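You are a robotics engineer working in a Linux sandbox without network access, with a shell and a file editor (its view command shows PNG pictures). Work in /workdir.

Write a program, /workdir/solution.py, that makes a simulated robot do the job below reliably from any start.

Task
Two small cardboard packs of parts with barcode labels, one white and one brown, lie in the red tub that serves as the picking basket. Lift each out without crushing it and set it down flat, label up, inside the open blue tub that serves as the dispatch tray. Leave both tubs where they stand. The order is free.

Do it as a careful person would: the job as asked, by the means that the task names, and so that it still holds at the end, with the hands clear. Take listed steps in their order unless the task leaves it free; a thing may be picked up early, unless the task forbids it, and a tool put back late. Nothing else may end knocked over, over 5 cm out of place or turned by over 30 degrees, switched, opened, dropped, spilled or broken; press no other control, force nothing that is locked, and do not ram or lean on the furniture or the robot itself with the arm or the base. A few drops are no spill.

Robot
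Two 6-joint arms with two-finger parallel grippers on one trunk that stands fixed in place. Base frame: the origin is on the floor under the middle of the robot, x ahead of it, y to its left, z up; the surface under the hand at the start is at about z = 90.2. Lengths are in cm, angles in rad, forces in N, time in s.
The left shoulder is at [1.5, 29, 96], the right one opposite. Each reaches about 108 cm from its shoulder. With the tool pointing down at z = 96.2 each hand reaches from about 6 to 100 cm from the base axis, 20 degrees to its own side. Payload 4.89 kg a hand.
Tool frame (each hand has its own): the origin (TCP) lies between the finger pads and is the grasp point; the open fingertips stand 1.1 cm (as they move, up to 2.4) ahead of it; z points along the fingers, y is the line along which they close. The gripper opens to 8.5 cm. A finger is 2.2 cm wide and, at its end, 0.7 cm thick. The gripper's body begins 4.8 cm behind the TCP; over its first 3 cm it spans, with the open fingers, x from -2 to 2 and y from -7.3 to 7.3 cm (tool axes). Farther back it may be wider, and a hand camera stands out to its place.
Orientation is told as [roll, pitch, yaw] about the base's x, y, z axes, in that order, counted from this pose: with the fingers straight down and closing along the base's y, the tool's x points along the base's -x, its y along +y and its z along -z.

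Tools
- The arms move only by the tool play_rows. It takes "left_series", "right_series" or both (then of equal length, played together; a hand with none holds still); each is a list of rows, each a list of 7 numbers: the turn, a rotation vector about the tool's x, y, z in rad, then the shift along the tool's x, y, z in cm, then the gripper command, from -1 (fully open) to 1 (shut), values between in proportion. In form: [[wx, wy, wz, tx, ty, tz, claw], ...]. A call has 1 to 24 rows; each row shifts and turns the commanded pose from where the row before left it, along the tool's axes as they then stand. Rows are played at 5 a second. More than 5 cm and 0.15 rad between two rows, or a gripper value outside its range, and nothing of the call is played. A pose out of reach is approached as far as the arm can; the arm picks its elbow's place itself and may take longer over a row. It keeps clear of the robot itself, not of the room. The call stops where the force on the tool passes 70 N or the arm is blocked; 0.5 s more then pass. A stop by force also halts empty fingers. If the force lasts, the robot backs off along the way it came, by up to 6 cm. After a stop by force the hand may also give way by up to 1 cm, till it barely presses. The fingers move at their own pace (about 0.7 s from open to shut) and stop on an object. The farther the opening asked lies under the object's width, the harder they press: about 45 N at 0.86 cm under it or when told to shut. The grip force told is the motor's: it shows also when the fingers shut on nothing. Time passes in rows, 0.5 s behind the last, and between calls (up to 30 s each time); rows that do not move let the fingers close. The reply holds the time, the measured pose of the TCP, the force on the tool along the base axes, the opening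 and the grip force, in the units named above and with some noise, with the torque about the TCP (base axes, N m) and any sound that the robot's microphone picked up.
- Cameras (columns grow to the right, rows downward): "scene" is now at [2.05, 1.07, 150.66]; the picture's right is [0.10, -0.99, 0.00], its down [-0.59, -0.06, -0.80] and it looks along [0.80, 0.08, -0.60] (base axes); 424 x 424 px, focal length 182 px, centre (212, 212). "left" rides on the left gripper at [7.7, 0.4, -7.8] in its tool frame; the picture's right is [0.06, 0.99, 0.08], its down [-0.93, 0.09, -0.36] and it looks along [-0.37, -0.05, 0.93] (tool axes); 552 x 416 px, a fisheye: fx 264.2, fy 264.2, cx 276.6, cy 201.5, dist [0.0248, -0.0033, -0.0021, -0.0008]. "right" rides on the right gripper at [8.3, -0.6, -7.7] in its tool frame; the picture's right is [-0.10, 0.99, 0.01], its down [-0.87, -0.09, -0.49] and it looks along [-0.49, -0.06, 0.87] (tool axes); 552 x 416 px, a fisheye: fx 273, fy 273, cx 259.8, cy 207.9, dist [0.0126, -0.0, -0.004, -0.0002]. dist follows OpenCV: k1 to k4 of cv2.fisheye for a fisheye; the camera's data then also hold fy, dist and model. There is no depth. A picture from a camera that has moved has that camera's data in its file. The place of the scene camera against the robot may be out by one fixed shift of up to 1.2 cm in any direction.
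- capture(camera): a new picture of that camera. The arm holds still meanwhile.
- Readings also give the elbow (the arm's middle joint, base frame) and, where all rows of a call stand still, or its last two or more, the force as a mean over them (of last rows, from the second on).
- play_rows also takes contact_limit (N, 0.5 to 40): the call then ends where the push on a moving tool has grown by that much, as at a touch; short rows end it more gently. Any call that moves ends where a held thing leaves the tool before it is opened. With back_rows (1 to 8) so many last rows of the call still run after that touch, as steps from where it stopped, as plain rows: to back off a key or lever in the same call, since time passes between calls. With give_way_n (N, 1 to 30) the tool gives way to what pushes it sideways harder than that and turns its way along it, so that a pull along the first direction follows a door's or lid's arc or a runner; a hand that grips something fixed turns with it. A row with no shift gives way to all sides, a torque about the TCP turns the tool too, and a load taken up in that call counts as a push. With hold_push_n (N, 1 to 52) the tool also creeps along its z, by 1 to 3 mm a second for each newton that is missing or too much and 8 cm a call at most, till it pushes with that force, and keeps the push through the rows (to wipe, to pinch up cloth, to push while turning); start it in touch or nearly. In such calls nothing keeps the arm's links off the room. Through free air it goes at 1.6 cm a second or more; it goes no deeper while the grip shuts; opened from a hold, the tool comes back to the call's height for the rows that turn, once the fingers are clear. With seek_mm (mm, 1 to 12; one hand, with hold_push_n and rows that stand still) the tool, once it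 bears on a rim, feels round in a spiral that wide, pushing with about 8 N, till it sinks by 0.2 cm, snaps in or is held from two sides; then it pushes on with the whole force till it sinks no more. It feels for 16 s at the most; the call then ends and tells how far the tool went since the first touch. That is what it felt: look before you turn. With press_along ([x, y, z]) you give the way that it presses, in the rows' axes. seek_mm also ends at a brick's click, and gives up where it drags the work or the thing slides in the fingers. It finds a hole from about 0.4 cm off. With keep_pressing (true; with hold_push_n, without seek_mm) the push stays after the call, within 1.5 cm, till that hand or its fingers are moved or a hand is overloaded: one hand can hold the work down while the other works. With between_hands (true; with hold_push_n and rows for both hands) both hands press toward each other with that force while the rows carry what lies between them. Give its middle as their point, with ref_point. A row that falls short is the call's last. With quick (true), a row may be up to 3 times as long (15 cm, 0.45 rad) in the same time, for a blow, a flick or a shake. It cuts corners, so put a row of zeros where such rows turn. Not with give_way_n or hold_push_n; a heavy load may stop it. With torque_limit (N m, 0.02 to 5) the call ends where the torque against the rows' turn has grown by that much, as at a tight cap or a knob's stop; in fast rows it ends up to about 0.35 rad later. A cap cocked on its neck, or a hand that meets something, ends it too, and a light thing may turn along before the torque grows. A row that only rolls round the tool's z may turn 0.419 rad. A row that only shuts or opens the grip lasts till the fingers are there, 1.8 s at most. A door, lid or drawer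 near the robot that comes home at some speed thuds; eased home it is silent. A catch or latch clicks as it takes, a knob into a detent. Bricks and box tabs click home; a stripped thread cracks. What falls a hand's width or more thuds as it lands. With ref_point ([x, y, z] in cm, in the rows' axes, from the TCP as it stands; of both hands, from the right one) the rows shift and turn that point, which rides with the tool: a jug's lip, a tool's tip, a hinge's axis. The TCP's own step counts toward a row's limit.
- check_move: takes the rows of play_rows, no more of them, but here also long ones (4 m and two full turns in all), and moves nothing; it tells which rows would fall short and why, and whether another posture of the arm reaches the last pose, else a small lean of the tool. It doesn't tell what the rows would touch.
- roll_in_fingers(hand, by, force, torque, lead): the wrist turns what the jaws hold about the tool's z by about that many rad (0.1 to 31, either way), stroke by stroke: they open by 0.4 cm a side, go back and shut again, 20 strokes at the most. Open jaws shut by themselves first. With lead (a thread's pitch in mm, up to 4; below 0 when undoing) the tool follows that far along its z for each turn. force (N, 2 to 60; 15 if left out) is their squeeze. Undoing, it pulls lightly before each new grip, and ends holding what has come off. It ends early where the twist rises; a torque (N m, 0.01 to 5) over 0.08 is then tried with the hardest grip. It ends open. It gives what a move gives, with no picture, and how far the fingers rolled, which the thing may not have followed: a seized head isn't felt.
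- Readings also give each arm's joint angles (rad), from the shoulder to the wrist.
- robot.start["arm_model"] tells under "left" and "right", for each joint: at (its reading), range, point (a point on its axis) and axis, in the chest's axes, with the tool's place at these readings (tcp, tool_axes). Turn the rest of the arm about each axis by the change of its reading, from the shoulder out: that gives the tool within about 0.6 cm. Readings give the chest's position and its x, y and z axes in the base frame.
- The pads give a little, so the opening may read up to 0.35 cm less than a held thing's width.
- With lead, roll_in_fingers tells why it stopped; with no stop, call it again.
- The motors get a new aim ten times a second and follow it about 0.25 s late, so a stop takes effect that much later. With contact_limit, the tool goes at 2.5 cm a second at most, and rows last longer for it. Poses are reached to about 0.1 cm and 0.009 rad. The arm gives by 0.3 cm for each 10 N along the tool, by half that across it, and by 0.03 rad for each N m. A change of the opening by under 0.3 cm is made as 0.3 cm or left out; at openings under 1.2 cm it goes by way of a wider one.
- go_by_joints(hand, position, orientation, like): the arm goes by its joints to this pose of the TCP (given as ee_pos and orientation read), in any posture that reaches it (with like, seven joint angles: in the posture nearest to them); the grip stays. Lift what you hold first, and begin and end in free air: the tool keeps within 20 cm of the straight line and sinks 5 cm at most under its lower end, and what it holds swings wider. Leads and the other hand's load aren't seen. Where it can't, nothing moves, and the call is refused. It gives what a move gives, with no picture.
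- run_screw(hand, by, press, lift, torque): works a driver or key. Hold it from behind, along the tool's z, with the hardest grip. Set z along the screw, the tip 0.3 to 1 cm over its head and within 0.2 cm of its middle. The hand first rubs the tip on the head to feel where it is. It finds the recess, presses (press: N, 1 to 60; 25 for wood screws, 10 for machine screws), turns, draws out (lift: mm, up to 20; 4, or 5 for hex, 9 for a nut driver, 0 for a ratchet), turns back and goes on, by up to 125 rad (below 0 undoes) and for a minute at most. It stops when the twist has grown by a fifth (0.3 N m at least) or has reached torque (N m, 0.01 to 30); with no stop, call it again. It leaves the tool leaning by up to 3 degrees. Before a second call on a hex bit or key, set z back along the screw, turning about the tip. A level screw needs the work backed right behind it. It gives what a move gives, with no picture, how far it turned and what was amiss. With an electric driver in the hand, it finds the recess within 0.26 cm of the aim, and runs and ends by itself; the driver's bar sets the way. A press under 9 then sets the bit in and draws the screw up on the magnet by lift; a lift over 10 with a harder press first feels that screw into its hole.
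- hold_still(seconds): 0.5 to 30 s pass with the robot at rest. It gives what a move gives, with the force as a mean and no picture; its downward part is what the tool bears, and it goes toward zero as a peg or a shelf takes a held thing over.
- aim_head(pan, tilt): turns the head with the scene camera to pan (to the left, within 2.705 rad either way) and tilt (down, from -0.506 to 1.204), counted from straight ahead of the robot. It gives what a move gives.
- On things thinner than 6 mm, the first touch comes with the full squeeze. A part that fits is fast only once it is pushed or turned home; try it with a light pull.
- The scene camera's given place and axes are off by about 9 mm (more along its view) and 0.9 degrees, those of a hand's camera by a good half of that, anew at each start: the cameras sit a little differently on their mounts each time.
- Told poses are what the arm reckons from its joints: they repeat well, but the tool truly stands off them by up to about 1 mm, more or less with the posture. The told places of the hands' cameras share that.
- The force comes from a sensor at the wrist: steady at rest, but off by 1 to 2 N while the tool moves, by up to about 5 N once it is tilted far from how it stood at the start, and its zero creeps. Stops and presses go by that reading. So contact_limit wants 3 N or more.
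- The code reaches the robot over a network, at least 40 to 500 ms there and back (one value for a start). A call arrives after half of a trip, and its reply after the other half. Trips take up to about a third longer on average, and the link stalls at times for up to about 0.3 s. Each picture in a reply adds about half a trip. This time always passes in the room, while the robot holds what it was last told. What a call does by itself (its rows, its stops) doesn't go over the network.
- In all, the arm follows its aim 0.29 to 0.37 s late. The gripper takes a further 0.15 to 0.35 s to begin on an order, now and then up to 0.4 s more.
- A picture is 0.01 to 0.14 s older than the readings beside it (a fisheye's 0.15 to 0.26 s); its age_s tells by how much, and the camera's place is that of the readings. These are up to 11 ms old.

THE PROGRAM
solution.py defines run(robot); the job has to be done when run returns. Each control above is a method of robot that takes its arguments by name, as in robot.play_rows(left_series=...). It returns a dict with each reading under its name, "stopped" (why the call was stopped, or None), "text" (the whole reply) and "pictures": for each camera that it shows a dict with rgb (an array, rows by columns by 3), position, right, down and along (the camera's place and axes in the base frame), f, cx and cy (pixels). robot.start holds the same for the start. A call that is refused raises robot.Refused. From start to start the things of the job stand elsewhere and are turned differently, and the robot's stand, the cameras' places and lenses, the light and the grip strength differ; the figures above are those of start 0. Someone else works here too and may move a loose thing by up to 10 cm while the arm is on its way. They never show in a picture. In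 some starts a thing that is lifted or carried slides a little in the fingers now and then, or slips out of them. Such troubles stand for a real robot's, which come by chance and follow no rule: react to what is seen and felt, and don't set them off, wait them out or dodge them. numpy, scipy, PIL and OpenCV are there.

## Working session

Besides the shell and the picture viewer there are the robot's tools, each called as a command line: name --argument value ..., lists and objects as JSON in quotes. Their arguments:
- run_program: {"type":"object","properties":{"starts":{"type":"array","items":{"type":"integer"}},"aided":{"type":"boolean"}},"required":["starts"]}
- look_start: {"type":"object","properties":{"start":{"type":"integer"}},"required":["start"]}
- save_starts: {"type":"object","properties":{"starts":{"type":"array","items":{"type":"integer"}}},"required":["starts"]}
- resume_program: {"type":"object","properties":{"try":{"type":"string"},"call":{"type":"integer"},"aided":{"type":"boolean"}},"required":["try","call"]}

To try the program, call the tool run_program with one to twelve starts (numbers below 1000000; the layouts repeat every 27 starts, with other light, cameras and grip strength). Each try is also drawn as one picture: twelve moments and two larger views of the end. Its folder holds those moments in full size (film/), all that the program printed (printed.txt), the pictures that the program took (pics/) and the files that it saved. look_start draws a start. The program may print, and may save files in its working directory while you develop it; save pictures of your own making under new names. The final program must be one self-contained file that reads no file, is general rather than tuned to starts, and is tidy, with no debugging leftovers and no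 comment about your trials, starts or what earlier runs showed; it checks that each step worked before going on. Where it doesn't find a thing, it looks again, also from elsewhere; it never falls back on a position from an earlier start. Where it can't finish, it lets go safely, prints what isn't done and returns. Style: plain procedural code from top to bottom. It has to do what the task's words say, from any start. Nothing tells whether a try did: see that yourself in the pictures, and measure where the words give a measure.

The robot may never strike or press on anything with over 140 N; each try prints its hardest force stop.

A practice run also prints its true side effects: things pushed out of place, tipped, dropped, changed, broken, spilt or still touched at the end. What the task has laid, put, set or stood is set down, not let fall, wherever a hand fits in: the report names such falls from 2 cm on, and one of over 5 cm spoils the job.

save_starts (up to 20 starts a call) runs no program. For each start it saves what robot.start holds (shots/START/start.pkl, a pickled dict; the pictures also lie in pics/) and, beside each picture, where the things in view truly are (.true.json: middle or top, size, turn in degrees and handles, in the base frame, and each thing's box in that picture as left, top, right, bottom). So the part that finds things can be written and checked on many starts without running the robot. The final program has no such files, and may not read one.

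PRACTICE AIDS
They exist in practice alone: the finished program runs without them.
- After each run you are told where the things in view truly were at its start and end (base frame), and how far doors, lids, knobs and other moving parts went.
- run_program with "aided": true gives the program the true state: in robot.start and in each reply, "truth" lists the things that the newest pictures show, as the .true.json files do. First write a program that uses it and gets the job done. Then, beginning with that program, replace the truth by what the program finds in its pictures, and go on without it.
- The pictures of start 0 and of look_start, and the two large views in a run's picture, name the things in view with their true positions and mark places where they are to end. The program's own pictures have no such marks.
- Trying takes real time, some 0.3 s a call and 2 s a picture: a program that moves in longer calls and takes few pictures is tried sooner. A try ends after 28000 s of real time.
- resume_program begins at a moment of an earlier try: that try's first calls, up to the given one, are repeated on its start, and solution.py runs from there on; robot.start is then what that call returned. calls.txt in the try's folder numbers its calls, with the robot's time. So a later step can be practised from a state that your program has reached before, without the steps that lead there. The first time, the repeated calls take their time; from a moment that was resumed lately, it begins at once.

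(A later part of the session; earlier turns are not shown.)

View /workdir/pics/a.png

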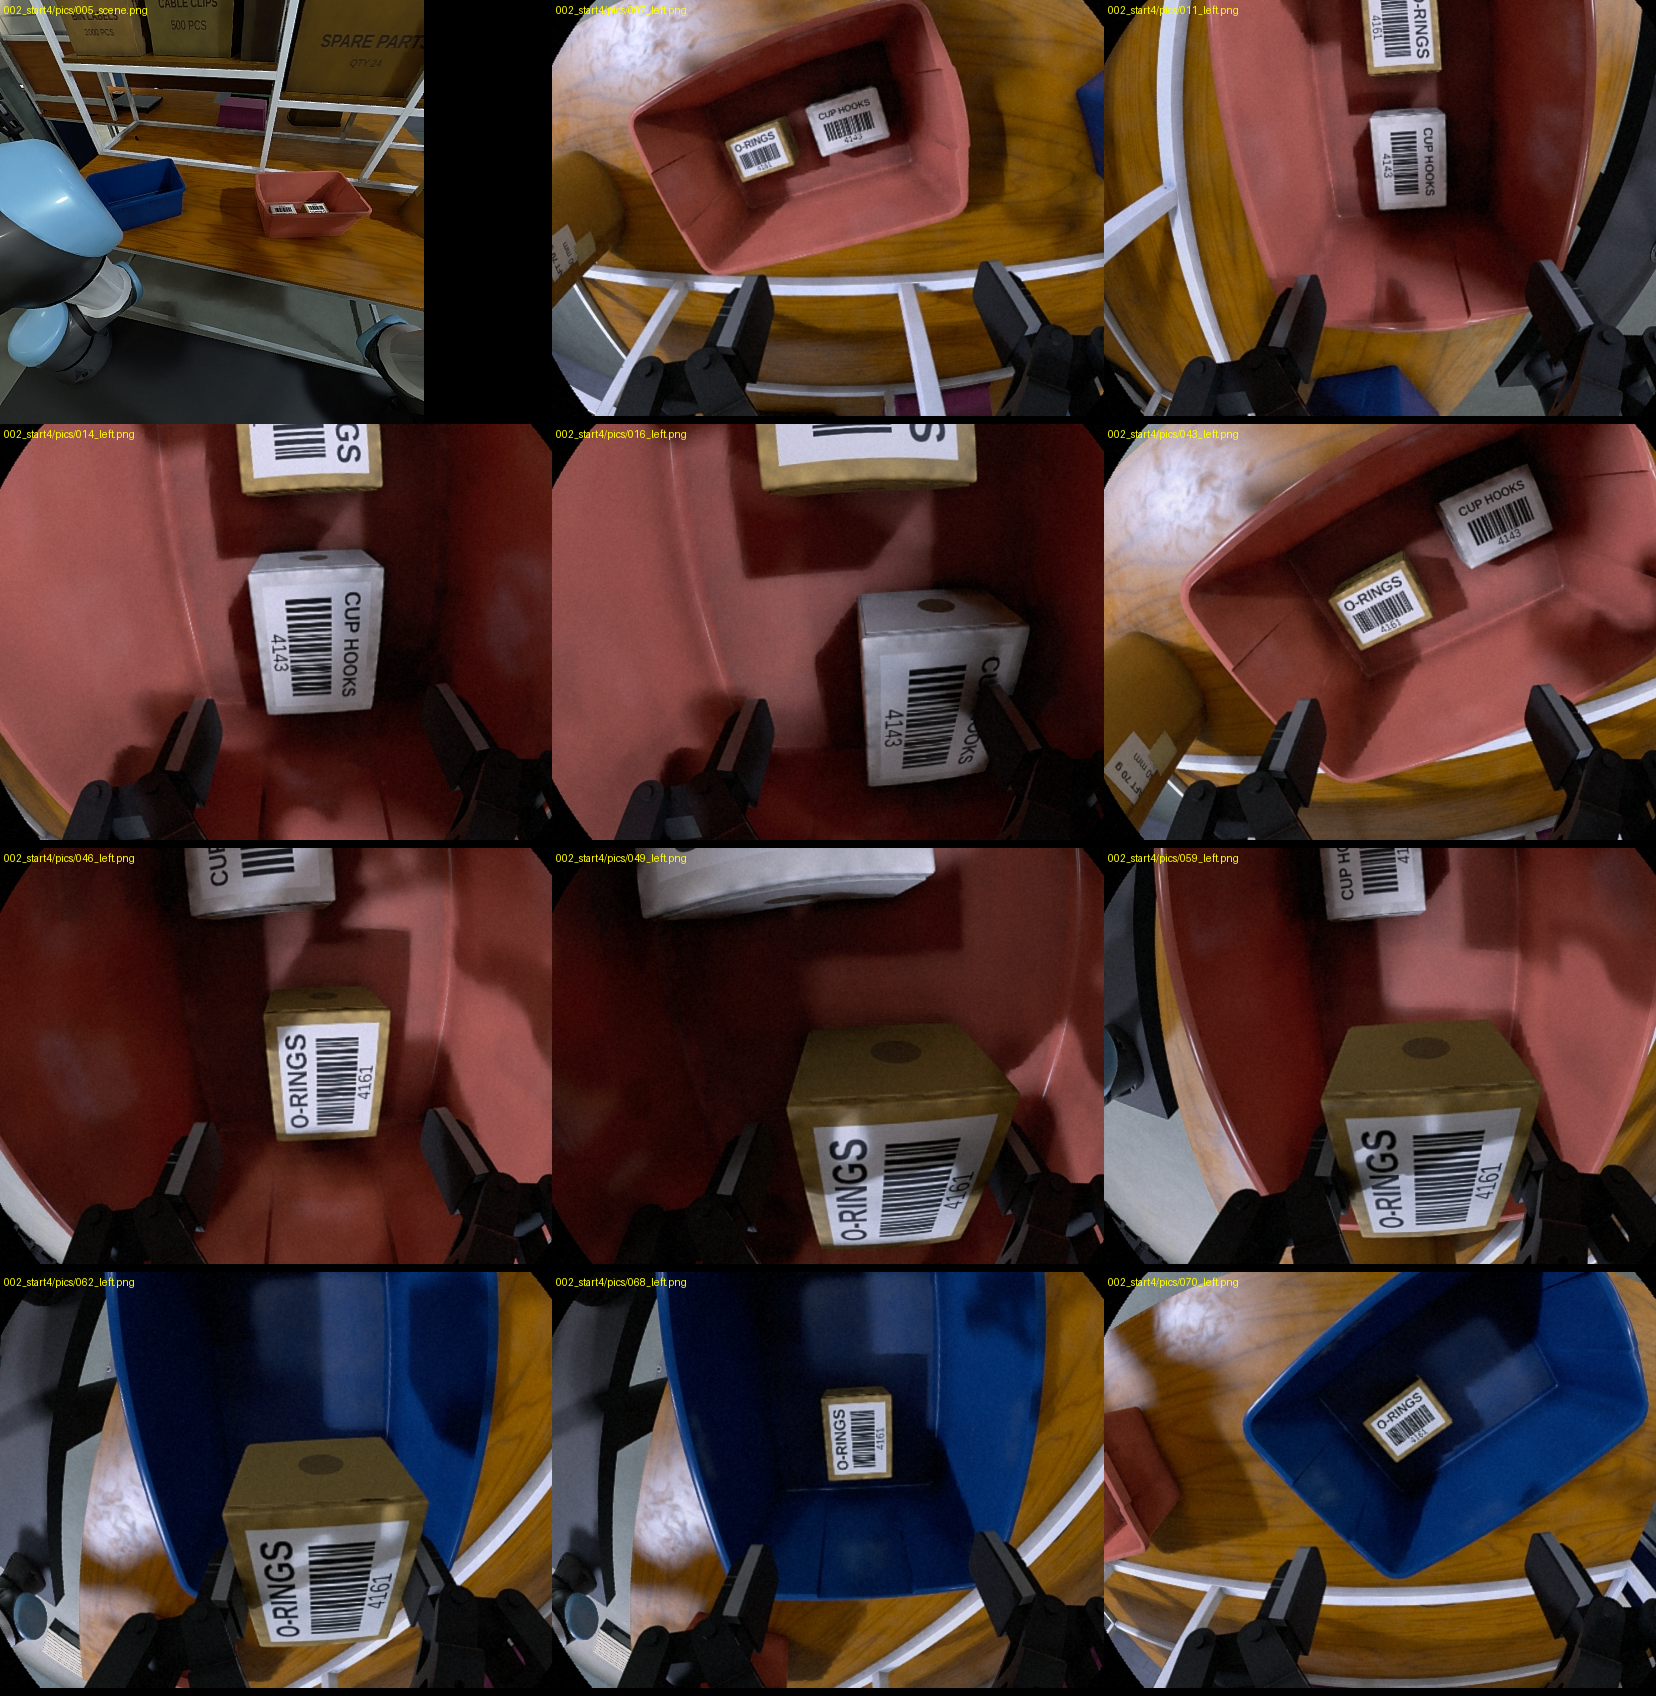

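```bash
cd /workdir; ls . dev runs; python3 -c "
import pickle
L=pickle.load(open('runs/002_start4/log.pkl','rb'))
c,r,s=L[2]; print({k:v for k,v in r['pictures'][c].items() if k!='rgb'}); print(s['text']); print(list(s))
import cv2,scipy,numpy; print(cv2.__version__,scipy.__version__,numpy.__version__)
"; grep -n -A22 '^t: 7[01]' runs/002_start4/printed.txt | head -30
```

```text
.:
dev
pics
runs
shots
solution.py
start0

dev:
mont.py

runs:
002_start4
{'position': array([ 60.4 , -18.51, 119.5 ]), 'right': array([-0.9854, -0.1692, -0.0174]), 'down': array([-0.1592,  0.8817,  0.4443]), 'along': array([-0.0598,  0.4406, -0.8957]), 'f': 279.6, 'cx': 286.6, 'cy': 209.3, 'fy': 279.6, 'dist': array([ 0.0268, -0.0022, -0.0027,  0.0003]), 'model': 'fisheye', 'age_s': 0.236}
t: 16.7
left_ee_pos: [58.19, -11.17, 111.98]
left_orientation: [0.003, 0.002, 1.81]
left_contact_force: [-0.3, 0.2, -0.2]
left_wrist_torque: [-0.03, -0.03, 0.0]
left_gripper_width: 8.53
left_gripper_force: 0.1
left_joint angles: [0.613, 0.613, 0.0, 0.819, 1.431, 1.566, 2.421]
left_elbow: [25.6, 27.42, 130.81]
right_ee_pos: [34.92, -57.96, 125.95]
right_orientation: [0.0, 0.0, 0.0]
right_contact_force: [-0.4, -0.4, -0.1]
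right_wrist_torque: [0.06, -0.05, 0.01]
right_gripper_width: 8.53
right_gripper_force: 0.1
right_joint angles: [-0.922, -0.389, 0.0, 1.573, 1.183, 1.571, -0.922]
right_elbow: [-3.21, -28.68, 135.29]
left joints allow a turn about the tool's z of: [5.411, -0.524]
chest position: [0.01, 0.01, 96.0]
chest axes: [[1.0, 0.0, 0.0], [0.0, 1.0, 0.0], [0.0, 0.0, 1.0]]
head pan, tilt: [0.201, 0.798]
['stopped', 'text', 't', 'left_ee_pos', 'left_orientation', 'left_contact_force', 'left_wrist_torque', 'left_gripper_width', 'left_gripper_force', 'left_joint angles', 'left_elbow', 'right_ee_pos', 'right_orientation', 'right_contact_force', 'right_wrist_torque', 'right_gripper_width', 'right_gripper_force', 'right_joint angles', 'right_elbow', "left joints allow a turn about the tool's z of", 'chest position', 'chest axes', 'head pan, tilt', 'truth', 'pictures']
4.12.0 1.16.1 2.3.5
114:t: 71.8
115-left_ee_pos: [61.0, -22.89, 96.63]
116-left_orientation: [0.0, 0.003, -1.339]
117-left_contact_force: [0.2, 0.0, -1.2]
118-left_mean force: [0.1, 0.06, -1.14]
119-left_wrist_torque: [0.02, 0.03, -0.01]
120-left_gripper_width: 5.97
121-left_gripper_force: 5.7
122-left_joint angles: [0.71, 0.962, 0.0, 0.595, 1.555, 1.574, -0.628]
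123-left_elbow: [32.0, 18.7, 120.32]
124-right_ee_pos: [34.9, -57.96, 125.95]
125-right_orientation: [0.0, 0.0, 0.0]
126-right_contact_force: [-0.1, 0.2, 0.0]
127-right_mean force: [-0.02, 0.0, 0.05]
128-right_wrist_torque: [-0.04, -0.02, 0.0]
129-right_gripper_width: 8.53
130-right_gripper_force: 0.1
131-right_joint angles: [-0.922, -0.389, 0.0, 1.573, 1.183, 1.571, -0.922]
132-right_elbow: [-3.21, -28.68, 135.29]
133-chest position: [0.01, 0.01, 96.0]
134-chest axes: [[1.0, 0.0, 0.0], [0.0, 1.0, 0.0], [0.0, 0.0, 1.0]]
135-head pan, tilt: [0.201, 0.798]
136-move left [ 61.  -22.9 112. ] -> [60.95, -22.74, 106.84] [0.0, -0.003, -1.339] F [0.2, 0.2, -1.0] w 5.97 6.0 t 73.5 None [] [0.709, 1.115, 0.0, 0.024, 1.143, 1.569, -0.63]
```

```bash
cd /workdir; cat > dev/geo.py <<'EOF'
import numpy as np, cv2, pickle, json
def project(pic,P):
    d=np.asarray(P,float)-pic['position']
    x,y,z=d@pic['right'],d@pic['down'],d@pic['along']
    if pic.get('model')=='fisheye':
        r=np.maximum(np.hypot(x,y),1e-9); t=np.arctan2(r,z); k=pic['dist']
        s=t*(1+k[0]*t**2+k[1]*t**4+k[2]*t**6+k[3]*t**8)/r
    else: s=1/np.maximum(z,1e-3)
    return np.stack([pic['cx']+pic['f']*s*x,pic['cy']+pic.get('fy',pic['f'])*s*y],-1)
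def ortho(pic,c,yaw,hu,hv,ppc,z):
    u,v=np.meshgrid(np.arange(-hu*ppc,hu*ppc+1)/ppc,np.arange(-hv*ppc,hv*ppc+1)/ppc)
    v=-v
    P=np.stack([c[0]+u*np.cos(yaw)-v*np.sin(yaw),c[1]+u*np.sin(yaw)+v*np.cos(yaw),u*0+z],-1)
    q=project(pic,P).astype(np.float32)
    return cv2.remap(pic['rgb'],q[...,0],q[...,1],cv2.INTER_CUBIC)
def grid(im,hu,hv,ppc,step=1):
    im=im.copy()
    for a in range(-int(hu),int(hu)+1):
        for b in range(-int(hv),int(hv)+1):
            if a%step==0 and b%step==0: cv2.circle(im,(int((a+hu)*ppc),int((b+hv)*ppc)),2 if a%5==0 and b%5==0 else 0,(0,255,0),-1)
    return im
EOF
python3 - <<'EOF'
import sys; sys.path.insert(0,'/workdir/dev')
from geo import *
from PIL import Image
L=pickle.load(open('/workdir/runs/002_start4/log.pkl','rb'))
s0=pickle.load(open('/workdir/shots/0/start.pkl','rb'))
p=s0['pictures']['right']; p2=L[1][1]['pictures']['left']
g=lambda im:(255*(im/255.)**0.6).astype(np.uint8)
A=[grid(g(ortho(p,(57,-21.5),np.radians(81),19,14,20,z)),19,14,20) for z in (104.3,90.5)]
B=[grid(g(ortho(p2,(59.5,-16.5),np.radians(104),19,14,20,z)),19,14,20) for z in (104.4,90.6)]
Image.fromarray(np.vstack([np.hstack(A),np.hstack(B)])).save('/workdir/pics/a.png')
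EOF
```

```text
(no output)
```

View /workdir/pics/a.png

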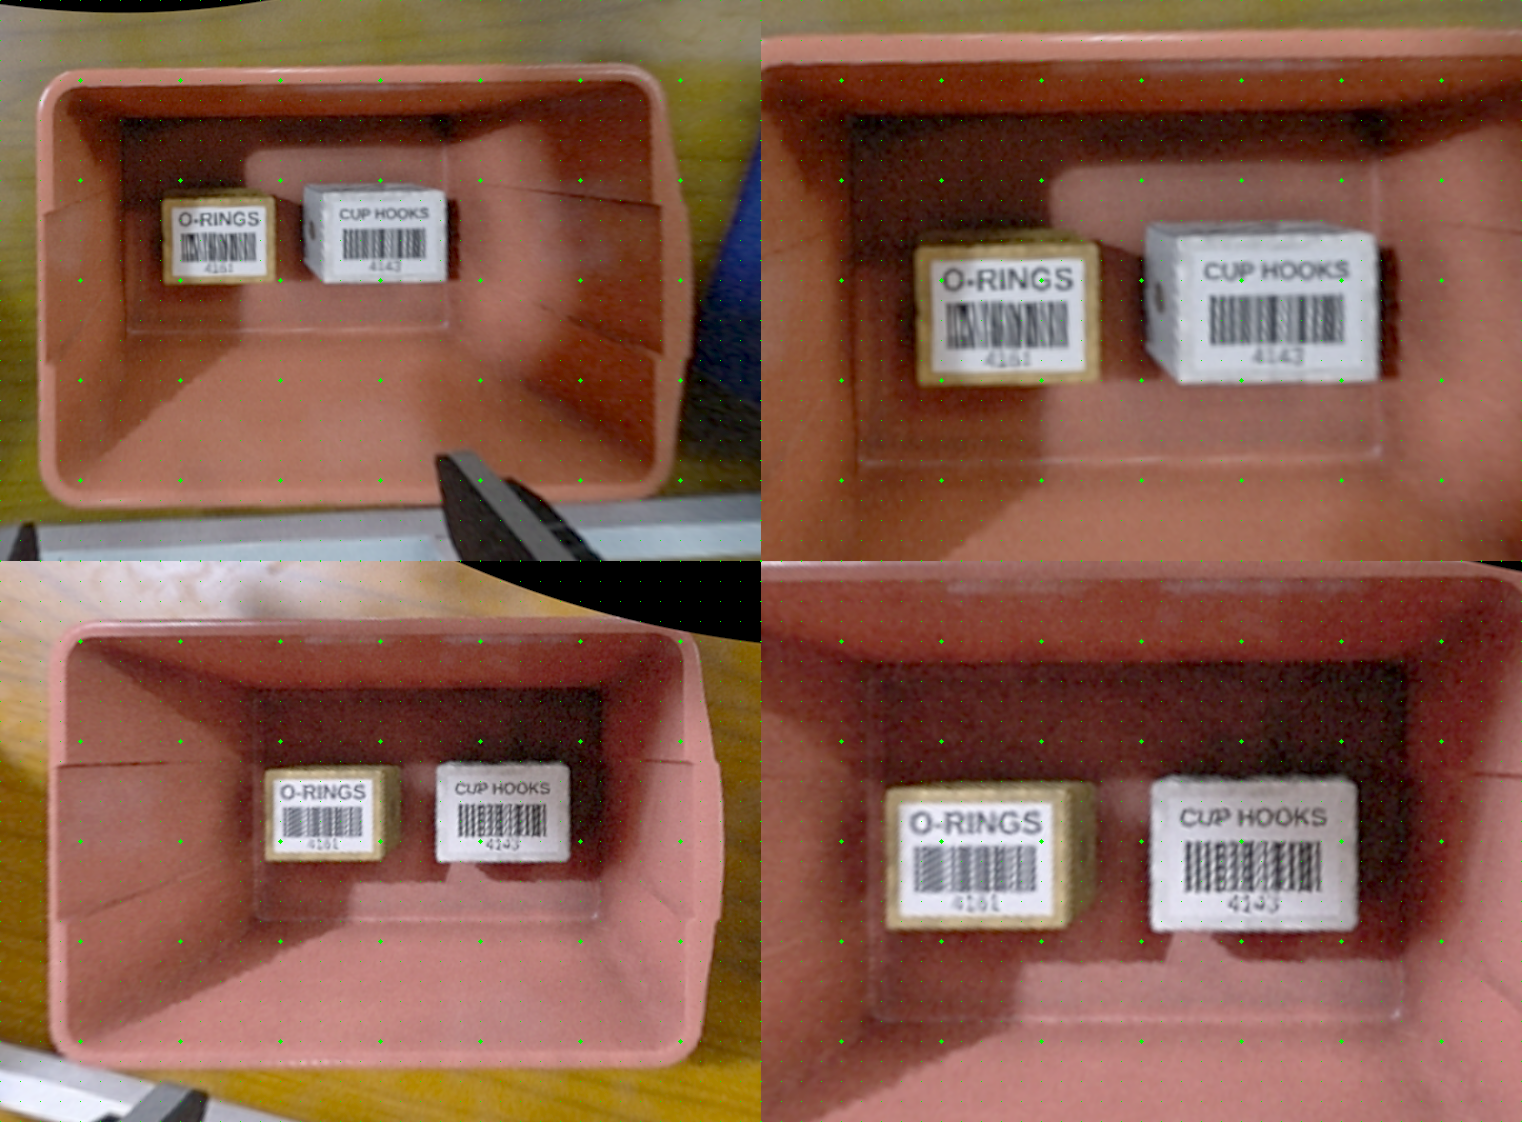

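```bash
cd /workdir; cat > dev/motion.py <<'EOF'
import itertools

import cv2
import numpy as np
from scipy.spatial.transform import Rotation

# Lengths are in cm, angles in rad, forces in N.
HANDS = ("left", "right")
UP = np.array([0.0, 0.0, 1.0])
TOOL_DOWN = np.diag([-1.0, 1.0, -1.0])
OPEN = 8.5
REACH = 80.0
TWIST = 2.97
PACK_SIZE = {"white": np.array([9.0, 6.5, 4.5]), "brown": np.array([8.0, 6.0, 5.0])}
TUB_FLOOR = np.array([13.1, 8.7])
TUB_MOUTH = np.array([15.35, 10.3])
TUB_RIM = np.array([16.2, 11.2])
TUB_HEIGHT = 14.1
TUB_BASE = 0.3
CARRY = 22.0


class Trouble(Exception):
    """A step did not go as planned."""


def unit(v):
    return v / np.linalg.norm(v)


def turn(axis, angle):
    return Rotation.from_rotvec(np.asarray(axis, float) * angle).as_matrix()


def box_corners(size):
    return np.array(list(itertools.product((-0.5, 0.5), repeat=3))) * size


def arm_dimensions(model, chest):
    """Base point, link lengths and wrist offsets of one arm."""
    point, axis = np.array(model["point"]), np.array(model["axis"])
    across = axis[1]
    flat = lambda v: np.linalg.norm(v - (v @ across) * across)
    return {"base": point[0] + chest, "offset": (point[6] - point[0]) @ across,
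            "upper": flat(point[3] - point[1]), "fore": flat(point[4] - point[3]),
            "wrist": flat(point[6] - point[5]), "tool": np.linalg.norm(model["tcp"] - point[6])}


def arm_posture(arm, p, z):
    """Heading, fifth axis, wrist points and stretch of the arm, for a TCP p with the fingers along z."""
    centre = p - arm["tool"] * z
    d = centre - arm["base"]
    heading = np.arctan2(d[1], d[0]) - np.arcsin(np.clip(arm["offset"] / np.hypot(d[0], d[1]), -1, 1))
    ahead = np.array([np.cos(heading), np.sin(heading), 0.0])
    across = np.array([-ahead[1], ahead[0], 0.0])
    fifth = unit(np.cross(z, across))
    inner = centre - arm["wrist"] * fifth
    outer = inner - arm["offset"] * across
    return ahead, fifth, np.array([centre, inner, outer]), np.linalg.norm(outer - arm["base"])


def twist_of(arm, p, R):
    """Angle of the last joint, anticlockwise seen from above."""
    fifth = arm_posture(arm, p, R[:, 2])[1]
    return np.arctan2(np.cross(fifth, R[:, 0]) @ R[:, 2], -fifth @ R[:, 0])


def axes_in_reach(arm, p, z, twist):
    """Tool axes for this twist, with the fingers leaned outward from z as far as the reach demands."""
    for _ in range(40):
        ahead, fifth, _, stretch = arm_posture(arm, p, z)
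        if stretch <= REACH:
            break
        z = turn(np.cross(ahead, UP), 0.02) @ z
    x = -turn(z, -twist) @ fifth
    return np.column_stack([x, np.cross(z, x), z])


def line(arm, start, goal, step):
    """Poses along a straight line; the last joint turns the way its range allows."""
    (p0, R0), (p1, R1) = start, goal
    t0, t1 = twist_of(arm, p0, R0), np.clip(twist_of(arm, p1, R1), -TWIST, TWIST)
    lean = np.linalg.norm(R1[:, 2] - R0[:, 2])
    count = int(np.ceil(max(np.linalg.norm(p1 - p0) / step, abs(t1 - t0) / 0.12, lean / 0.07, 1)))
    poses = []
    for s in np.arange(1, count + 1) / count:
        p = p0 + s * (p1 - p0)
        poses.append((p, axes_in_reach(arm, p, unit((1 - s) * R0[:, 2] + s * R1[:, 2]), t0 + s * (t1 - t0))))
    return poses


def tool_pose(job, hand):
    reading = job["reading"]
    R = Rotation.from_euler("xyz", reading[hand + "_orientation"]).as_matrix() @ TOOL_DOWN
    return np.array(reading[hand + "_ee_pos"], float), R


def claw(opening):
    return float(np.clip(1 - 2 * opening / OPEN, -1, 1))


def play(job, hand, poses, **limits):
    """Play the poses as rows. Returns why the arm stopped early, or None."""
    p, R = tool_pose(job, hand)
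    rows = []
    for p1, R1 in poses:
        spin = Rotation.from_matrix(R.T @ R1).as_rotvec()
        parts = int(max(np.linalg.norm(spin) / 0.145, np.linalg.norm(p1 - p) / 4.8)) + 1
        for k in range(parts):
            shift = (R @ turn(spin, k / parts)).T @ (p1 - p) / parts
            rows.append([*(spin / parts).tolist(), *shift.tolist(), claw(job["opening"][hand])])
        p, R = p1, R1
    for first in range(0, len(rows), 24):
        job["reading"] = job["robot"].play_rows(**{hand + "_series": rows[first:first + 24]}, **limits)
        if job["reading"]["stopped"]:
            return job["reading"]["stopped"]
    return None


def move(job, hand, goal, step=3.5, **limits):
    return play(job, hand, line(job["arms"][hand], tool_pose(job, hand), goal, step), **limits)


def set_opening(job, hand, opening):
    job["opening"][hand] = opening
    job["reading"] = job["robot"].play_rows(**{hand + "_series": [[0, 0, 0, 0, 0, 0, claw(opening)]] * 3})
    return job["reading"][hand + "_gripper_width"], job["reading"][hand + "_gripper_force"]


def travel(job, hand, goal, step=4.0):
    """Rise to the carrying height, cross over, and come down on the goal."""
    arm = job["arms"][hand]
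    p, R = tool_pose(job, hand)
    level = job["table"] + CARRY
    stops = [(p, R)]
    if p[2] < level - 1:
        stops.append((np.array([p[0], p[1], level]), R))
    if goal[0][2] < level - 1:
        stops.append((np.array([goal[0][0], goal[0][1], level]), goal[1]))
    stops.append(goal)
    poses = [stops[0]]
    for stop in stops[1:]:
        poses += line(arm, poses[-1], stop, step)
    return play(job, hand, poses[1:])


def hand_points(opening, camera):
    """Points on the outside of the gripper and its camera, in the tool frame."""
    tip = 1.1 + 1.3 * np.sqrt(max(0.0, 1 - opening / OPEN))
    gap, knuckle = opening / 2, 7.3 - 0.12 * (OPEN - opening)
    profile = [(1.1, gap, tip), (1.1, gap + 0.7, tip), (1.1, gap + 0.8, tip - 1.8), (1.1, gap + 1.2, tip - 3.4),
               (1.6, (gap + 1.8 + knuckle) / 2, -3.5), (2.0, knuckle, -4.8), (2.0, knuckle, -6.3),
               (2.0, knuckle, -7.8), (2.0, knuckle - 0.8, -9.5), (2.0, 2.0, -4.8)]
    points = [(sx * x, sy * y, z) for x, y, z in profile for sx in (-1, 1) for sy in (-1, 1)]
    points += [(4.2 * np.cos(a), 4.2 * np.sin(a), z) for a in np.arange(8) * np.pi / 4 for z in (-8, -11, -14, -17)]
    return np.vstack([points, camera + [0.3, 0, -0.8] + box_corners(np.array([4.0, 5.0, 3.6]))])


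def in_tub_frame(tub, points):
    return (points - tub[:3]) @ turn(UP, tub[3])


def wall_depth(local):
    """How far points given in a tub's frame lie inside its sloping walls."""
    share = np.clip(local[..., 2:] / TUB_HEIGHT, 0, 1)
    return np.min(TUB_FLOOR + share * (TUB_MOUTH - TUB_FLOOR) - np.abs(local[..., :2]), axis=-1)


def tub_holding(job, point):
    return next((name for name, tub in job["tubs"].items() if wall_depth(in_tub_frame(tub, point)) > 0), None)


def box_distance(pack, points):
    q = np.abs((points - pack["centre"]) @ pack["axes"]) - pack["size"] / 2
    return np.linalg.norm(np.maximum(q, 0), axis=-1) + np.minimum(q.max(axis=-1), 0)


def clearance(job, hand, pose, points, others):
    """Least distance of the tool's points and the wrist from the tubs and the other packs."""
    p, R = pose
    world = p + points @ R.T
    least = arm_posture(job["arms"][hand], p, R[:, 2])[2][:, 2].min() - job["table"] - TUB_HEIGHT - 4.5
    for tub in job["tubs"].values():
        local = in_tub_frame(tub, world)
        depth = wall_depth(local)
        beside = depth if wall_depth(in_tub_frame(tub, p)) > 0 else -depth - 2.0
        least = min(least, np.maximum(beside, local[:, 2] - TUB_HEIGHT).min())
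    for pack in others:
        least = min(least, box_distance(pack, world).min())
    return least


def stop_cost(job, hand, pose, points, others):
    """Cost of going straight down to this pose and up again; infinite where it cannot be done."""
    arm = job["arms"][hand]
    p, R = pose
    twist = twist_of(arm, p, R)
    if abs(twist) > TWIST or arm_posture(arm, p, R[:, 2])[3] > REACH:
        return np.inf
    least = clearance(job, hand, pose, points, others)
    for rise in (3, 6, 9, 12, 15, CARRY - 3):
        if least < 0.3:
            return np.inf
        q = p + rise * UP
        S = axes_in_reach(arm, q, R[:, 2], twist)
        least = min(least, clearance(job, hand, (q, S), points, others))
    extra_lean = np.linalg.norm(S[:, 2] - R[:, 2])
    if least < 0.3 or extra_lean > 0.5:
        return np.inf
    return 6 * max(0.0, 1.5 - least) ** 2 + 3 * extra_lean + 2 * max(0.0, abs(twist) - 2.8)


def upright_side(pack):
    return int(np.argmax(np.abs(pack["axes"][2])))


def grasp_options(job, pack, others, leans):
    """Ways to take the pack, cheapest first, each with the pack's pose in the fingers."""
    options = []
    up = upright_side(pack)
    normal = pack["axes"][:, up] * np.sign(pack["axes"][2, up])
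    height = pack["size"][up]
    middle = pack["centre"] + normal * max(3.0 - height / 2, height / 2 - 2.5)
    sides = [k for k in range(3) if k != up and pack["size"][k] < OPEN - 1.5]
    for hand, side, sign, lean in itertools.product(HANDS, sides, (1, -1), leans):
        y = sign * pack["axes"][:, side]
        square = np.column_stack([np.cross(y, -normal), y, -normal]) @ turn([0, 1, 0], lean)
        width = pack["size"][side]
        points = hand_points(OPEN, job["cameras"][hand])
        best = None
        for roll, aside in ((0, 0), (0, 0.4), (0, -0.4), (0.12, -0.2), (-0.12, 0.2), (0.22, -0.1), (-0.22, 0.1)):
            if width > 6.2 and abs(roll) > 0.2:
                aside = 0
            pose = (middle + aside * y, square @ turn([1, 0, 0], roll))
            cost = stop_cost(job, hand, pose, points, others) + 4 * abs(lean) + 10 * abs(roll) + 3 * abs(aside)
            if best is None or cost < best[0]:
                best = (cost, pose)
            if best[0] < 4 * abs(lean) + 1.2:
                break
        if np.isfinite(best[0]):
            options.append({"cost": best[0], "hand": hand, "pose": best[1], "width": width,
                            "held": (square.T @ (pack["centre"] - middle), square.T @ pack["axes"])})
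    return sorted(options, key=lambda option: option["cost"])


def tool_pose_for(held, centre, axes):
    """Where the tool must be so that the held pack lies at this centre with these axes."""
    R = axes @ held[1].T
    return centre - R @ held[0], R


def place_cost(job, grasp, size, spot, others):
    hand, held = grasp["hand"], grasp["held"]
    points = np.vstack([hand_points(min(OPEN, grasp["width"] + 1.5), job["cameras"][hand]),
                        held[0] + box_corners(size) @ held[1].T])
    return stop_cost(job, hand, tool_pose_for(held, *spot), points, others)


def tray_spots(job, size, end):
    """Flat, label-up poses in one half of the blue tub, each with a cost for lying off the best place."""
    tub = job["tubs"]["blue"]
    for along, aside, skew, flip in itertools.product((6.0, 7.0), (0.0,), (0.0, 0.2, -0.2), (0.0, np.pi)):
        centre = tub[:3] + turn(UP, tub[3]) @ [end * along, aside, TUB_BASE + size[2] / 2]
        yield (centre, turn(UP, tub[3] + skew + flip)), abs(along - 6.0) + 6 * abs(skew)


def best_move(job, pack, grasps, spots, others):
    """The cheapest pair of a grasp and a spot, or None."""
    best = None
    for grasp in grasps:
        for spot, extra in spots:
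            if best and grasp["cost"] + extra >= best["cost"]:
                continue
            cost = grasp["cost"] + extra + place_cost(job, grasp, pack["size"], spot, others)
            if np.isfinite(cost) and (best is None or cost < best["cost"]):
                best = {"cost": cost, "grasp": grasp, "spot": spot}
    return best
EOF
cat > dev/aided_main.py <<'EOF'


import pickle, time
LEANS = (0.0, 0.17, -0.17, 0.35, -0.35, 0.5, -0.5)
NAMES = {"cup hooks box": "white", "o-rings box": "brown"}
LOG = []


def absorb(job, truth):
    for t in truth:
        if t["name"] in NAMES:
            n = NAMES[t["name"]]
            job["packs"][n] = {"name": n, "size": PACK_SIZE[n], "centre": np.array(t["centre"]), "axes": turn(UP, np.radians(t["yaw"])), "tilt": t["tilt"]}
    tubs = [t for t in truth if t["name"] == "storage tub"]
    for t in tubs:
        a = np.radians(t["yaw"]); c = np.array(t["centre"]) - 0.5 * np.array([np.cos(a), np.sin(a), 0]); c[2] = t["foot_top_z"][0]
        job["table"] = c[2]
        if "red" in job["tubs"]:
            n = "red" if np.linalg.norm(job["tubs"]["red"][:2] - c[:2]) < 14 else "blue"
        else:
            n = "red" if any(np.linalg.norm(p["centre"][:2] - c[:2]) < 12 for p in job["packs"].values()) else "blue"
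        job["tubs"][n] = np.array([*c, a])


def snap(job, cam, tag):
    r = job["robot"].capture(camera=cam)
    rd = job["reading"]
    LOG.append({"tag": tag, "cam": cam, "pic": r["pictures"][cam], "truth": r["truth"], "reading": {k: v for k, v in rd.items() if k not in ("truth", "pictures", "text")}})
    absorb(job, r["truth"])
    h = cam if cam != "scene" else "left"
    print(f"{tag:8s} t={rd['t']} {h} {rd[h+'_ee_pos']} w={rd[h+'_gripper_width']} f={rd[h+'_gripper_force']}",
          [(t["name"][:3], t["centre"], t["yaw"], t["tilt"]) for t in r["truth"] if t["name"] in NAMES],
          [t["centre"][:2] for t in r["truth"] if t["name"] == "storage tub"] if tag in ("scene", "over", "after") else "")


def park(job, hand):
    s = 1 if hand == "left" else -1
    travel(job, hand, (np.array([35.0, 56.0 * s, 126.0]), turn(UP, 0.3 * s) @ TOOL_DOWN))


def look_tub(job, name):
    tub = job["tubs"][name]
    hand = min(HANDS, key=lambda h: np.linalg.norm(tub[:2] - job["arms"][h]["base"][:2]))
    use(job, hand)
    d = tub[:2] - job["arms"][hand]["base"][:2]; head = np.arctan2(d[1], d[0])
    yaw = head + (tub[3] + np.pi / 2 - head + np.pi / 2) % np.pi - np.pi / 2
    p = tub[:3] + turn(UP, yaw) @ [-1.0, 0, 31.0]
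    travel(job, hand, (p, turn(UP, yaw) @ TOOL_DOWN))
    snap(job, hand, "tub " + name)


def use(job, hand):
    other = HANDS[hand == "left"]
    if job.get("busy") != hand:
        park(job, other)
    job["busy"] = hand


def run(robot):
    try:
        main(robot)
    finally:
        pickle.dump(LOG, open("log.pkl", "wb"))


def main(robot):
    st = robot.start
    job = {"robot": robot, "reading": st, "opening": {h: OPEN for h in HANDS}, "tubs": {}, "packs": {}, "table": 90.2,
           "arms": {h: arm_dimensions(st["arm_model"][h], np.array(st["chest position"])) for h in HANDS}, "cameras": {}}
    for h in HANDS:
        p, R = tool_pose(job, h)
        job["cameras"][h] = R.T @ (st["pictures"][h]["position"] - p)
    absorb(job, st["truth"])
    under = [0.35, 0.45, 0.55, 0.7][int(st["pictures"]["left"]["f"] * 10) % 4]
    print("UNDER", under)
    for h, y in (("right", -22), ("left", 38)):
        travel(job, h, (np.array([42.0, y, 130.0]), TOOL_DOWN))
    robot.aim_head(pan=0.2, tilt=0.8)
    for c in ("scene", "left", "right"):
        snap(job, c, "scene" if c == "scene" else "survey")
    look_tub(job, "blue"); look_tub(job, "red")
    for attempt in range(7):
        todo = [p for p in job["packs"].values() if tub_holding(job, p["centre"]) != "blue" and p["tilt"] < 10]
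        if not todo:
            break
        t0 = time.process_time()
        plans = []
        for pack in todo:
            others = [p for p in job["packs"].values() if p is not pack]
            grasps = grasp_options(job, pack, others, LEANS)
            for end in (1, -1):
                m = best_move(job, pack, grasps, list(tray_spots(job, pack["size"], end)), others)
                print("  plan", pack["name"], end, len(grasps), m and (round(m["cost"], 1), m["grasp"]["hand"], np.round(m["grasp"]["pose"][1][:, 2], 2)))
                if m: plans.append((m["cost"], pack, m, end))
        print("plan time", time.process_time() - t0)
        if not plans:
            print("NO PLAN"); break
        _, pack, m, end = min(plans, key=lambda t: t[0])
        g = m["grasp"]; hand = g["hand"]; p, R = g["pose"]; name = pack["name"]
        use(job, hand)
        moved = lambda: np.linalg.norm(job["packs"][name]["centre"] - pack["centre"]) > 0.4
        if job["opening"][hand] != OPEN: set_opening(job, hand, OPEN)
        travel(job, hand, (np.array([p[0], p[1], job["table"] + CARRY]), R)); snap(job, hand, "hover")
        if moved(): print("MOVED at hover"); continue
        pre = p - 5.5 * R[:, 2]
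        move(job, hand, (pre, R), 3); snap(job, hand, "pre")
        if moved(): print("MOVED at pre"); continue
        why = move(job, hand, (p, R), 0.5, contact_limit=4); snap(job, hand, "down")
        if why or moved():
            print("MOVED/TOUCH at down", why); move(job, hand, (pre, R), 2); snap(job, hand, "pre"); continue
        set_opening(job, hand, g["width"] + 0.4)
        print("GRIP", name, under, set_opening(job, hand, g["width"] - under))
        why = move(job, hand, (p + 3 * UP, R), 0.75); snap(job, hand, "lift")
        if not why:
            why = move(job, hand, (np.array([p[0], p[1], job["table"] + CARRY]), R), 2.5); snap(job, hand, "up")
        q, S = tool_pose_for(g["held"], *m["spot"])
        if not why:
            why = travel(job, hand, (np.array([q[0], q[1], job["table"] + CARRY]), S), 3); snap(job, hand, "over")
        if not why:
            why = move(job, hand, (q + 4 * UP, S), 2.5); snap(job, hand, "low")
        if why or job["reading"][hand + "_gripper_force"] < 2:
            print("LOST", why); set_opening(job, hand, OPEN); snap(job, hand, "lost"); look_tub(job, "red"); look_tub(job, "blue"); snap(job, "scene", "scene"); continue
        why = move(job, hand, (q - 1 * UP, S), 0.25, contact_limit=3.5)
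        print("PLACE dz", round(tool_pose(job, hand)[0][2] - q[2], 2), job["reading"][hand + "_contact_force"], (why or "")[:70])
        set_opening(job, hand, g["width"] + 1.5)
        p1, R1 = tool_pose(job, hand)
        move(job, hand, (p1 - 5 * R1[:, 2], R1), 2)
        move(job, hand, (np.array([q[0], q[1], job["table"] + CARRY]), S), 3); snap(job, hand, "after")
    look_tub(job, "blue")
EOF
cat dev/motion.py dev/aided_main.py > solution.py
python3 - <<'EOF'
import sys,pickle,json,time; sys.path.insert(0,'/workdir')
from solution import *
for i in range(14):
    st=pickle.load(open(f'/workdir/shots/{i}/start.pkl','rb'))
    job = {"reading": st, "opening": {h: OPEN for h in HANDS}, "tubs": {}, "packs": {}, "table": 90.2,
           "arms": {h: arm_dimensions(st["arm_model"][h], np.array(st["chest position"])) for h in HANDS}, "cameras": {}}
    for h in HANDS:
        p, R = tool_pose(job, h)
        job["cameras"][h] = R.T @ (st["pictures"][h]["position"] - p)
    if i==0: print(job['arms'], [twist_of(job['arms'][h],*tool_pose(job,h)) for h in HANDS])
    absorb(job,sum([json.load(open(f'/workdir/shots/{i}/pics/000_{c}.true.json'))['things'] for c in ['scene','left','right']],[]))
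    t0=time.time(); out=[]
    for pack in job['packs'].values():
        others = [p for p in job["packs"].values() if p is not pack]
        grasps = grasp_options(job, pack, others, LEANS)
        for end in (1,-1):
            m = best_move(job, pack, grasps, list(tray_spots(job, pack["size"], end)), others)
            out.append((pack['name'],end,m and (float(round(m["cost"], 1)), m["grasp"]["hand"], int(np.degrees(np.arccos(-m["grasp"]["pose"][1][2, 2]))))))
    print(i,round(time.time()-t0,1),out,np.round(list(job['cameras'].values()),1).tolist())
EOF
```

```text
{'left': {'base': array([ 6., 42., 96.]), 'offset': np.float64(-13.398182999999998), 'upper': np.float64(42.49595573873723), 'fore': np.float64(39.19303376671115), 'wrist': np.float64(14.137361784688402), 'tool': np.float64(14.21)}, 'right': {'base': array([  6., -42.,  96.]), 'offset': np.float64(13.394604999999999), 'upper': np.float64(42.5046381137901), 'fore': np.float64(39.19988369354916), 'wrist': np.float64(14.144521962808994), 'tool': np.float64(14.200007042251771)}} [np.float64(0.33110525563127313), np.float64(0.02520718946182532)]
0 0.1 [('brown', 1, None), ('brown', -1, None), ('white', 1, None), ('white', -1, None)] [[7.7, 0.3, -7.9], [8.3, -0.6, -7.8]]
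1 0.1 [('brown', 1, None), ('brown', -1, None), ('white', 1, None), ('white', -1, None)] [[8.1, -0.1, -7.7], [8.1, 0.5, -7.5]]
2 0.1 [('brown', 1, None), ('brown', -1, None), ('white', 1, None), ('white', -1, None)] [[7.7, -0.2, -7.7], [8.0, -0.5, -8.0]]
3 0.1 [('brown', 1, None), ('brown', -1, None), ('white', 1, None), ('white', -1, None)] [[8.4, 0.5, -8.0], [7.7, 0.4, -8.0]]
4 0.1 [('brown', 1, None), ('brown', -1, None), ('white', 1, None), ('white', -1, None)] [[7.7, -0.4, -7.5], [7.9, -0.2, -7.9]]
5 0.1 [('brown', 1, None), ('brown', -1, None), ('white', 1, None), ('white', -1, None)] [[8.0, -0.7, -7.6], [7.6, -0.2, -7.8]]
6 0.1 [('brown', 1, None), ('brown', -1, None), ('white', 1, None), ('white', -1, None)] [[7.8, 0.3, -8.0], [8.0, 0.5, -7.7]]
7 0.1 [('brown', 1, None), ('brown', -1, None), ('white', 1, None), ('white', -1, None)] [[8.0, -0.1, -8.1], [8.3, 0.4, -7.8]]
8 0.1 [('brown', 1, None), ('brown', -1, None), ('white', 1, None), ('white', -1, None)] [[7.4, 0.3, -7.6], [8.2, -0.3, -8.3]]
9 0.1 [('brown', 1, None), ('brown', -1, None), ('white', 1, None), ('white', -1, None)] [[7.6, 0.4, -7.9], [8.4, 0.5, -7.7]]
10 0.1 [('brown', 1, None), ('brown', -1, None), ('white', 1, None), ('white', -1, None)] [[7.5, -0.3, -7.7], [7.7, -0.5, -7.9]]
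11 0.1 [('brown', 1, None), ('brown', -1, None), ('white', 1, None), ('white', -1, None)] [[7.8, 0.2, -8.1], [8.1, -0.4, -8.0]]
12 0.1 [('brown', 1, None), ('brown', -1, None), ('white', 1, None), ('white', -1, None)] [[8.3, -0.2, -7.7], [7.9, -0.5, -8.2]]
13 0.1 [('brown', 1, None), ('brown', -1, None), ('white', 1, None), ('white', -1, None)] [[7.7, 0.0, -7.8], [7.8, 0.4, -8.2]]
```

```bash
cd /workdir; python3 - <<'EOF'
s=open('dev/motion.py').read()
old=s[s.index("    across = axis[1]\n"):s.index("def arm_posture")]
new='''    wrist = (point[6] - point[5]) @ axis[5]
    return {"base": point[0] + chest, "offset": (point[6] - point[0]) @ axis[1], "wrist": abs(wrist),
            "tool": np.linalg.norm(model["tcp"] - point[5] - wrist * axis[5])}


'''
s=s.replace(old,new).replace("Base point, link lengths and wrist offsets","Base point and wrist offsets")
open('dev/motion.py','w').write(s)
EOF
cat dev/motion.py dev/aided_main.py > solution.py
cat > dev/plantest.py <<'EOF'
import sys,pickle,json,time; sys.path.insert(0,'/workdir')
from solution import *
for i in range(14):
    st=pickle.load(open(f'/workdir/shots/{i}/start.pkl','rb'))
    job = {"reading": st, "opening": {h: OPEN for h in HANDS}, "tubs": {}, "packs": {}, "table": 90.2,
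           "arms": {h: arm_dimensions(st["arm_model"][h], np.array(st["chest position"])) for h in HANDS}, "cameras": {}}
    for h in HANDS:
        p, R = tool_pose(job, h)
        job["cameras"][h] = R.T @ (st["pictures"][h]["position"] - p)
    if i==0: print(job['arms'], [twist_of(job['arms'][h],*tool_pose(job,h)) for h in HANDS])
    absorb(job,sum([json.load(open(f'/workdir/shots/{i}/pics/000_{c}.true.json'))['things'] for c in ['scene','left','right']],[]))
    t0=time.time(); out=[]
    for pack in job['packs'].values():
        others = [p for p in job["packs"].values() if p is not pack]
        grasps = grasp_options(job, pack, others, LEANS)
        for end in (1,-1):
            m = best_move(job, pack, grasps, list(tray_spots(job, pack["size"], end)), others)
            out.append((pack['name'],end,m and (float(round(m["cost"], 1)), m["grasp"]["hand"], int(np.degrees(np.arccos(min(1,-m["grasp"]["pose"][1][2, 2])))))))
    print(i,round(time.time()-t0,1),out)
EOF
python3 dev/plantest.py
```

```text
{'left': {'base': array([ 6., 42., 96.]), 'offset': np.float64(-13.398182999999998), 'wrist': np.float64(9.994439999999996), 'tool': np.float64(24.209000632136767)}, 'right': {'base': array([  6., -42.,  96.]), 'offset': np.float64(13.394604999999999), 'wrist': np.float64(9.9975), 'tool': np.float64(24.206011776264567)}} [np.float64(0.33110525563127313), np.float64(0.02520718946182532)]
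0 0.2 [('brown', 1, (0.7, 'left', 0)), ('brown', -1, (0.7, 'left', 0)), ('white', 1, (0.0, 'left', 0)), ('white', -1, (0.0, 'left', 0))]
1 0.1 [('brown', 1, (0.0, 'left', 0)), ('brown', -1, (0.0, 'left', 0)), ('white', 1, (0.0, 'left', 0)), ('white', -1, (0.0, 'left', 0))]
2 0.2 [('brown', 1, (0.0, 'left', 0)), ('brown', -1, (0.0, 'left', 0)), ('white', 1, (0.0, 'left', 0)), ('white', -1, (0.0, 'left', 0))]
3 0.1 [('brown', 1, (0.0, 'left', 0)), ('brown', -1, (0.0, 'left', 0)), ('white', 1, (0.0, 'left', 0)), ('white', -1, (0.0, 'left', 0))]
4 0.1 [('brown', 1, (0.5, 'left', 0)), ('brown', -1, (0.5, 'left', 0)), ('white', 1, (0.0, 'left', 0)), ('white', -1, (0.0, 'left', 0))]
5 0.2 [('brown', 1, (0.0, 'left', 0)), ('brown', -1, (0.0, 'left', 0)), ('white', 1, (0.0, 'left', 0)), ('white', -1, (0.0, 'left', 0))]
6 0.1 [('brown', 1, (0.0, 'right', 0)), ('brown', -1, (0.0, 'right', 0)), ('white', 1, (0.0, 'left', 0)), ('white', -1, (0.0, 'left', 0))]
7 0.1 [('brown', 1, (0.3, 'left', 0)), ('brown', -1, (0.3, 'left', 0)), ('white', 1, (0.0, 'left', 0)), ('white', -1, (0.0, 'left', 0))]
8 0.1 [('brown', 1, (1.5, 'left', 9)), ('brown', -1, (0.2, 'left', 0)), ('white', 1, (1.5, 'left', 9)), ('white', -1, (0.2, 'left', 0))]
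9 0.1 [('brown', 1, (0.3, 'left', 0)), ('brown', -1, (0.3, 'left', 0)), ('white', 1, (0.0, 'left', 0)), ('white', -1, (0.0, 'left', 0))]
10 0.2 [('brown', 1, (0.0, 'left', 0)), ('brown', -1, (0.0, 'left', 0)), ('white', 1, (0.0, 'left', 0)), ('white', -1, (0.0, 'left', 0))]
11 0.1 [('brown', 1, (0.0, 'left', 0)), ('brown', -1, (0.0, 'left', 0)), ('white', 1, (0.0, 'left', 0)), ('white', -1, (0.0, 'left', 0))]
12 0.1 [('brown', 1, (0.0, 'left', 0)), ('brown', -1, (0.0, 'right', 0)), ('white', 1, (0.0, 'left', 0)), ('white', -1, (0.0, 'right', 0))]
13 0.1 [('brown', 1, (0.0, 'left', 0)), ('brown', -1, (0.0, 'left', 0)), ('white', 1, (0.0, 'left', 0)), ('white', -1, (0.0, 'left', 0))]
```

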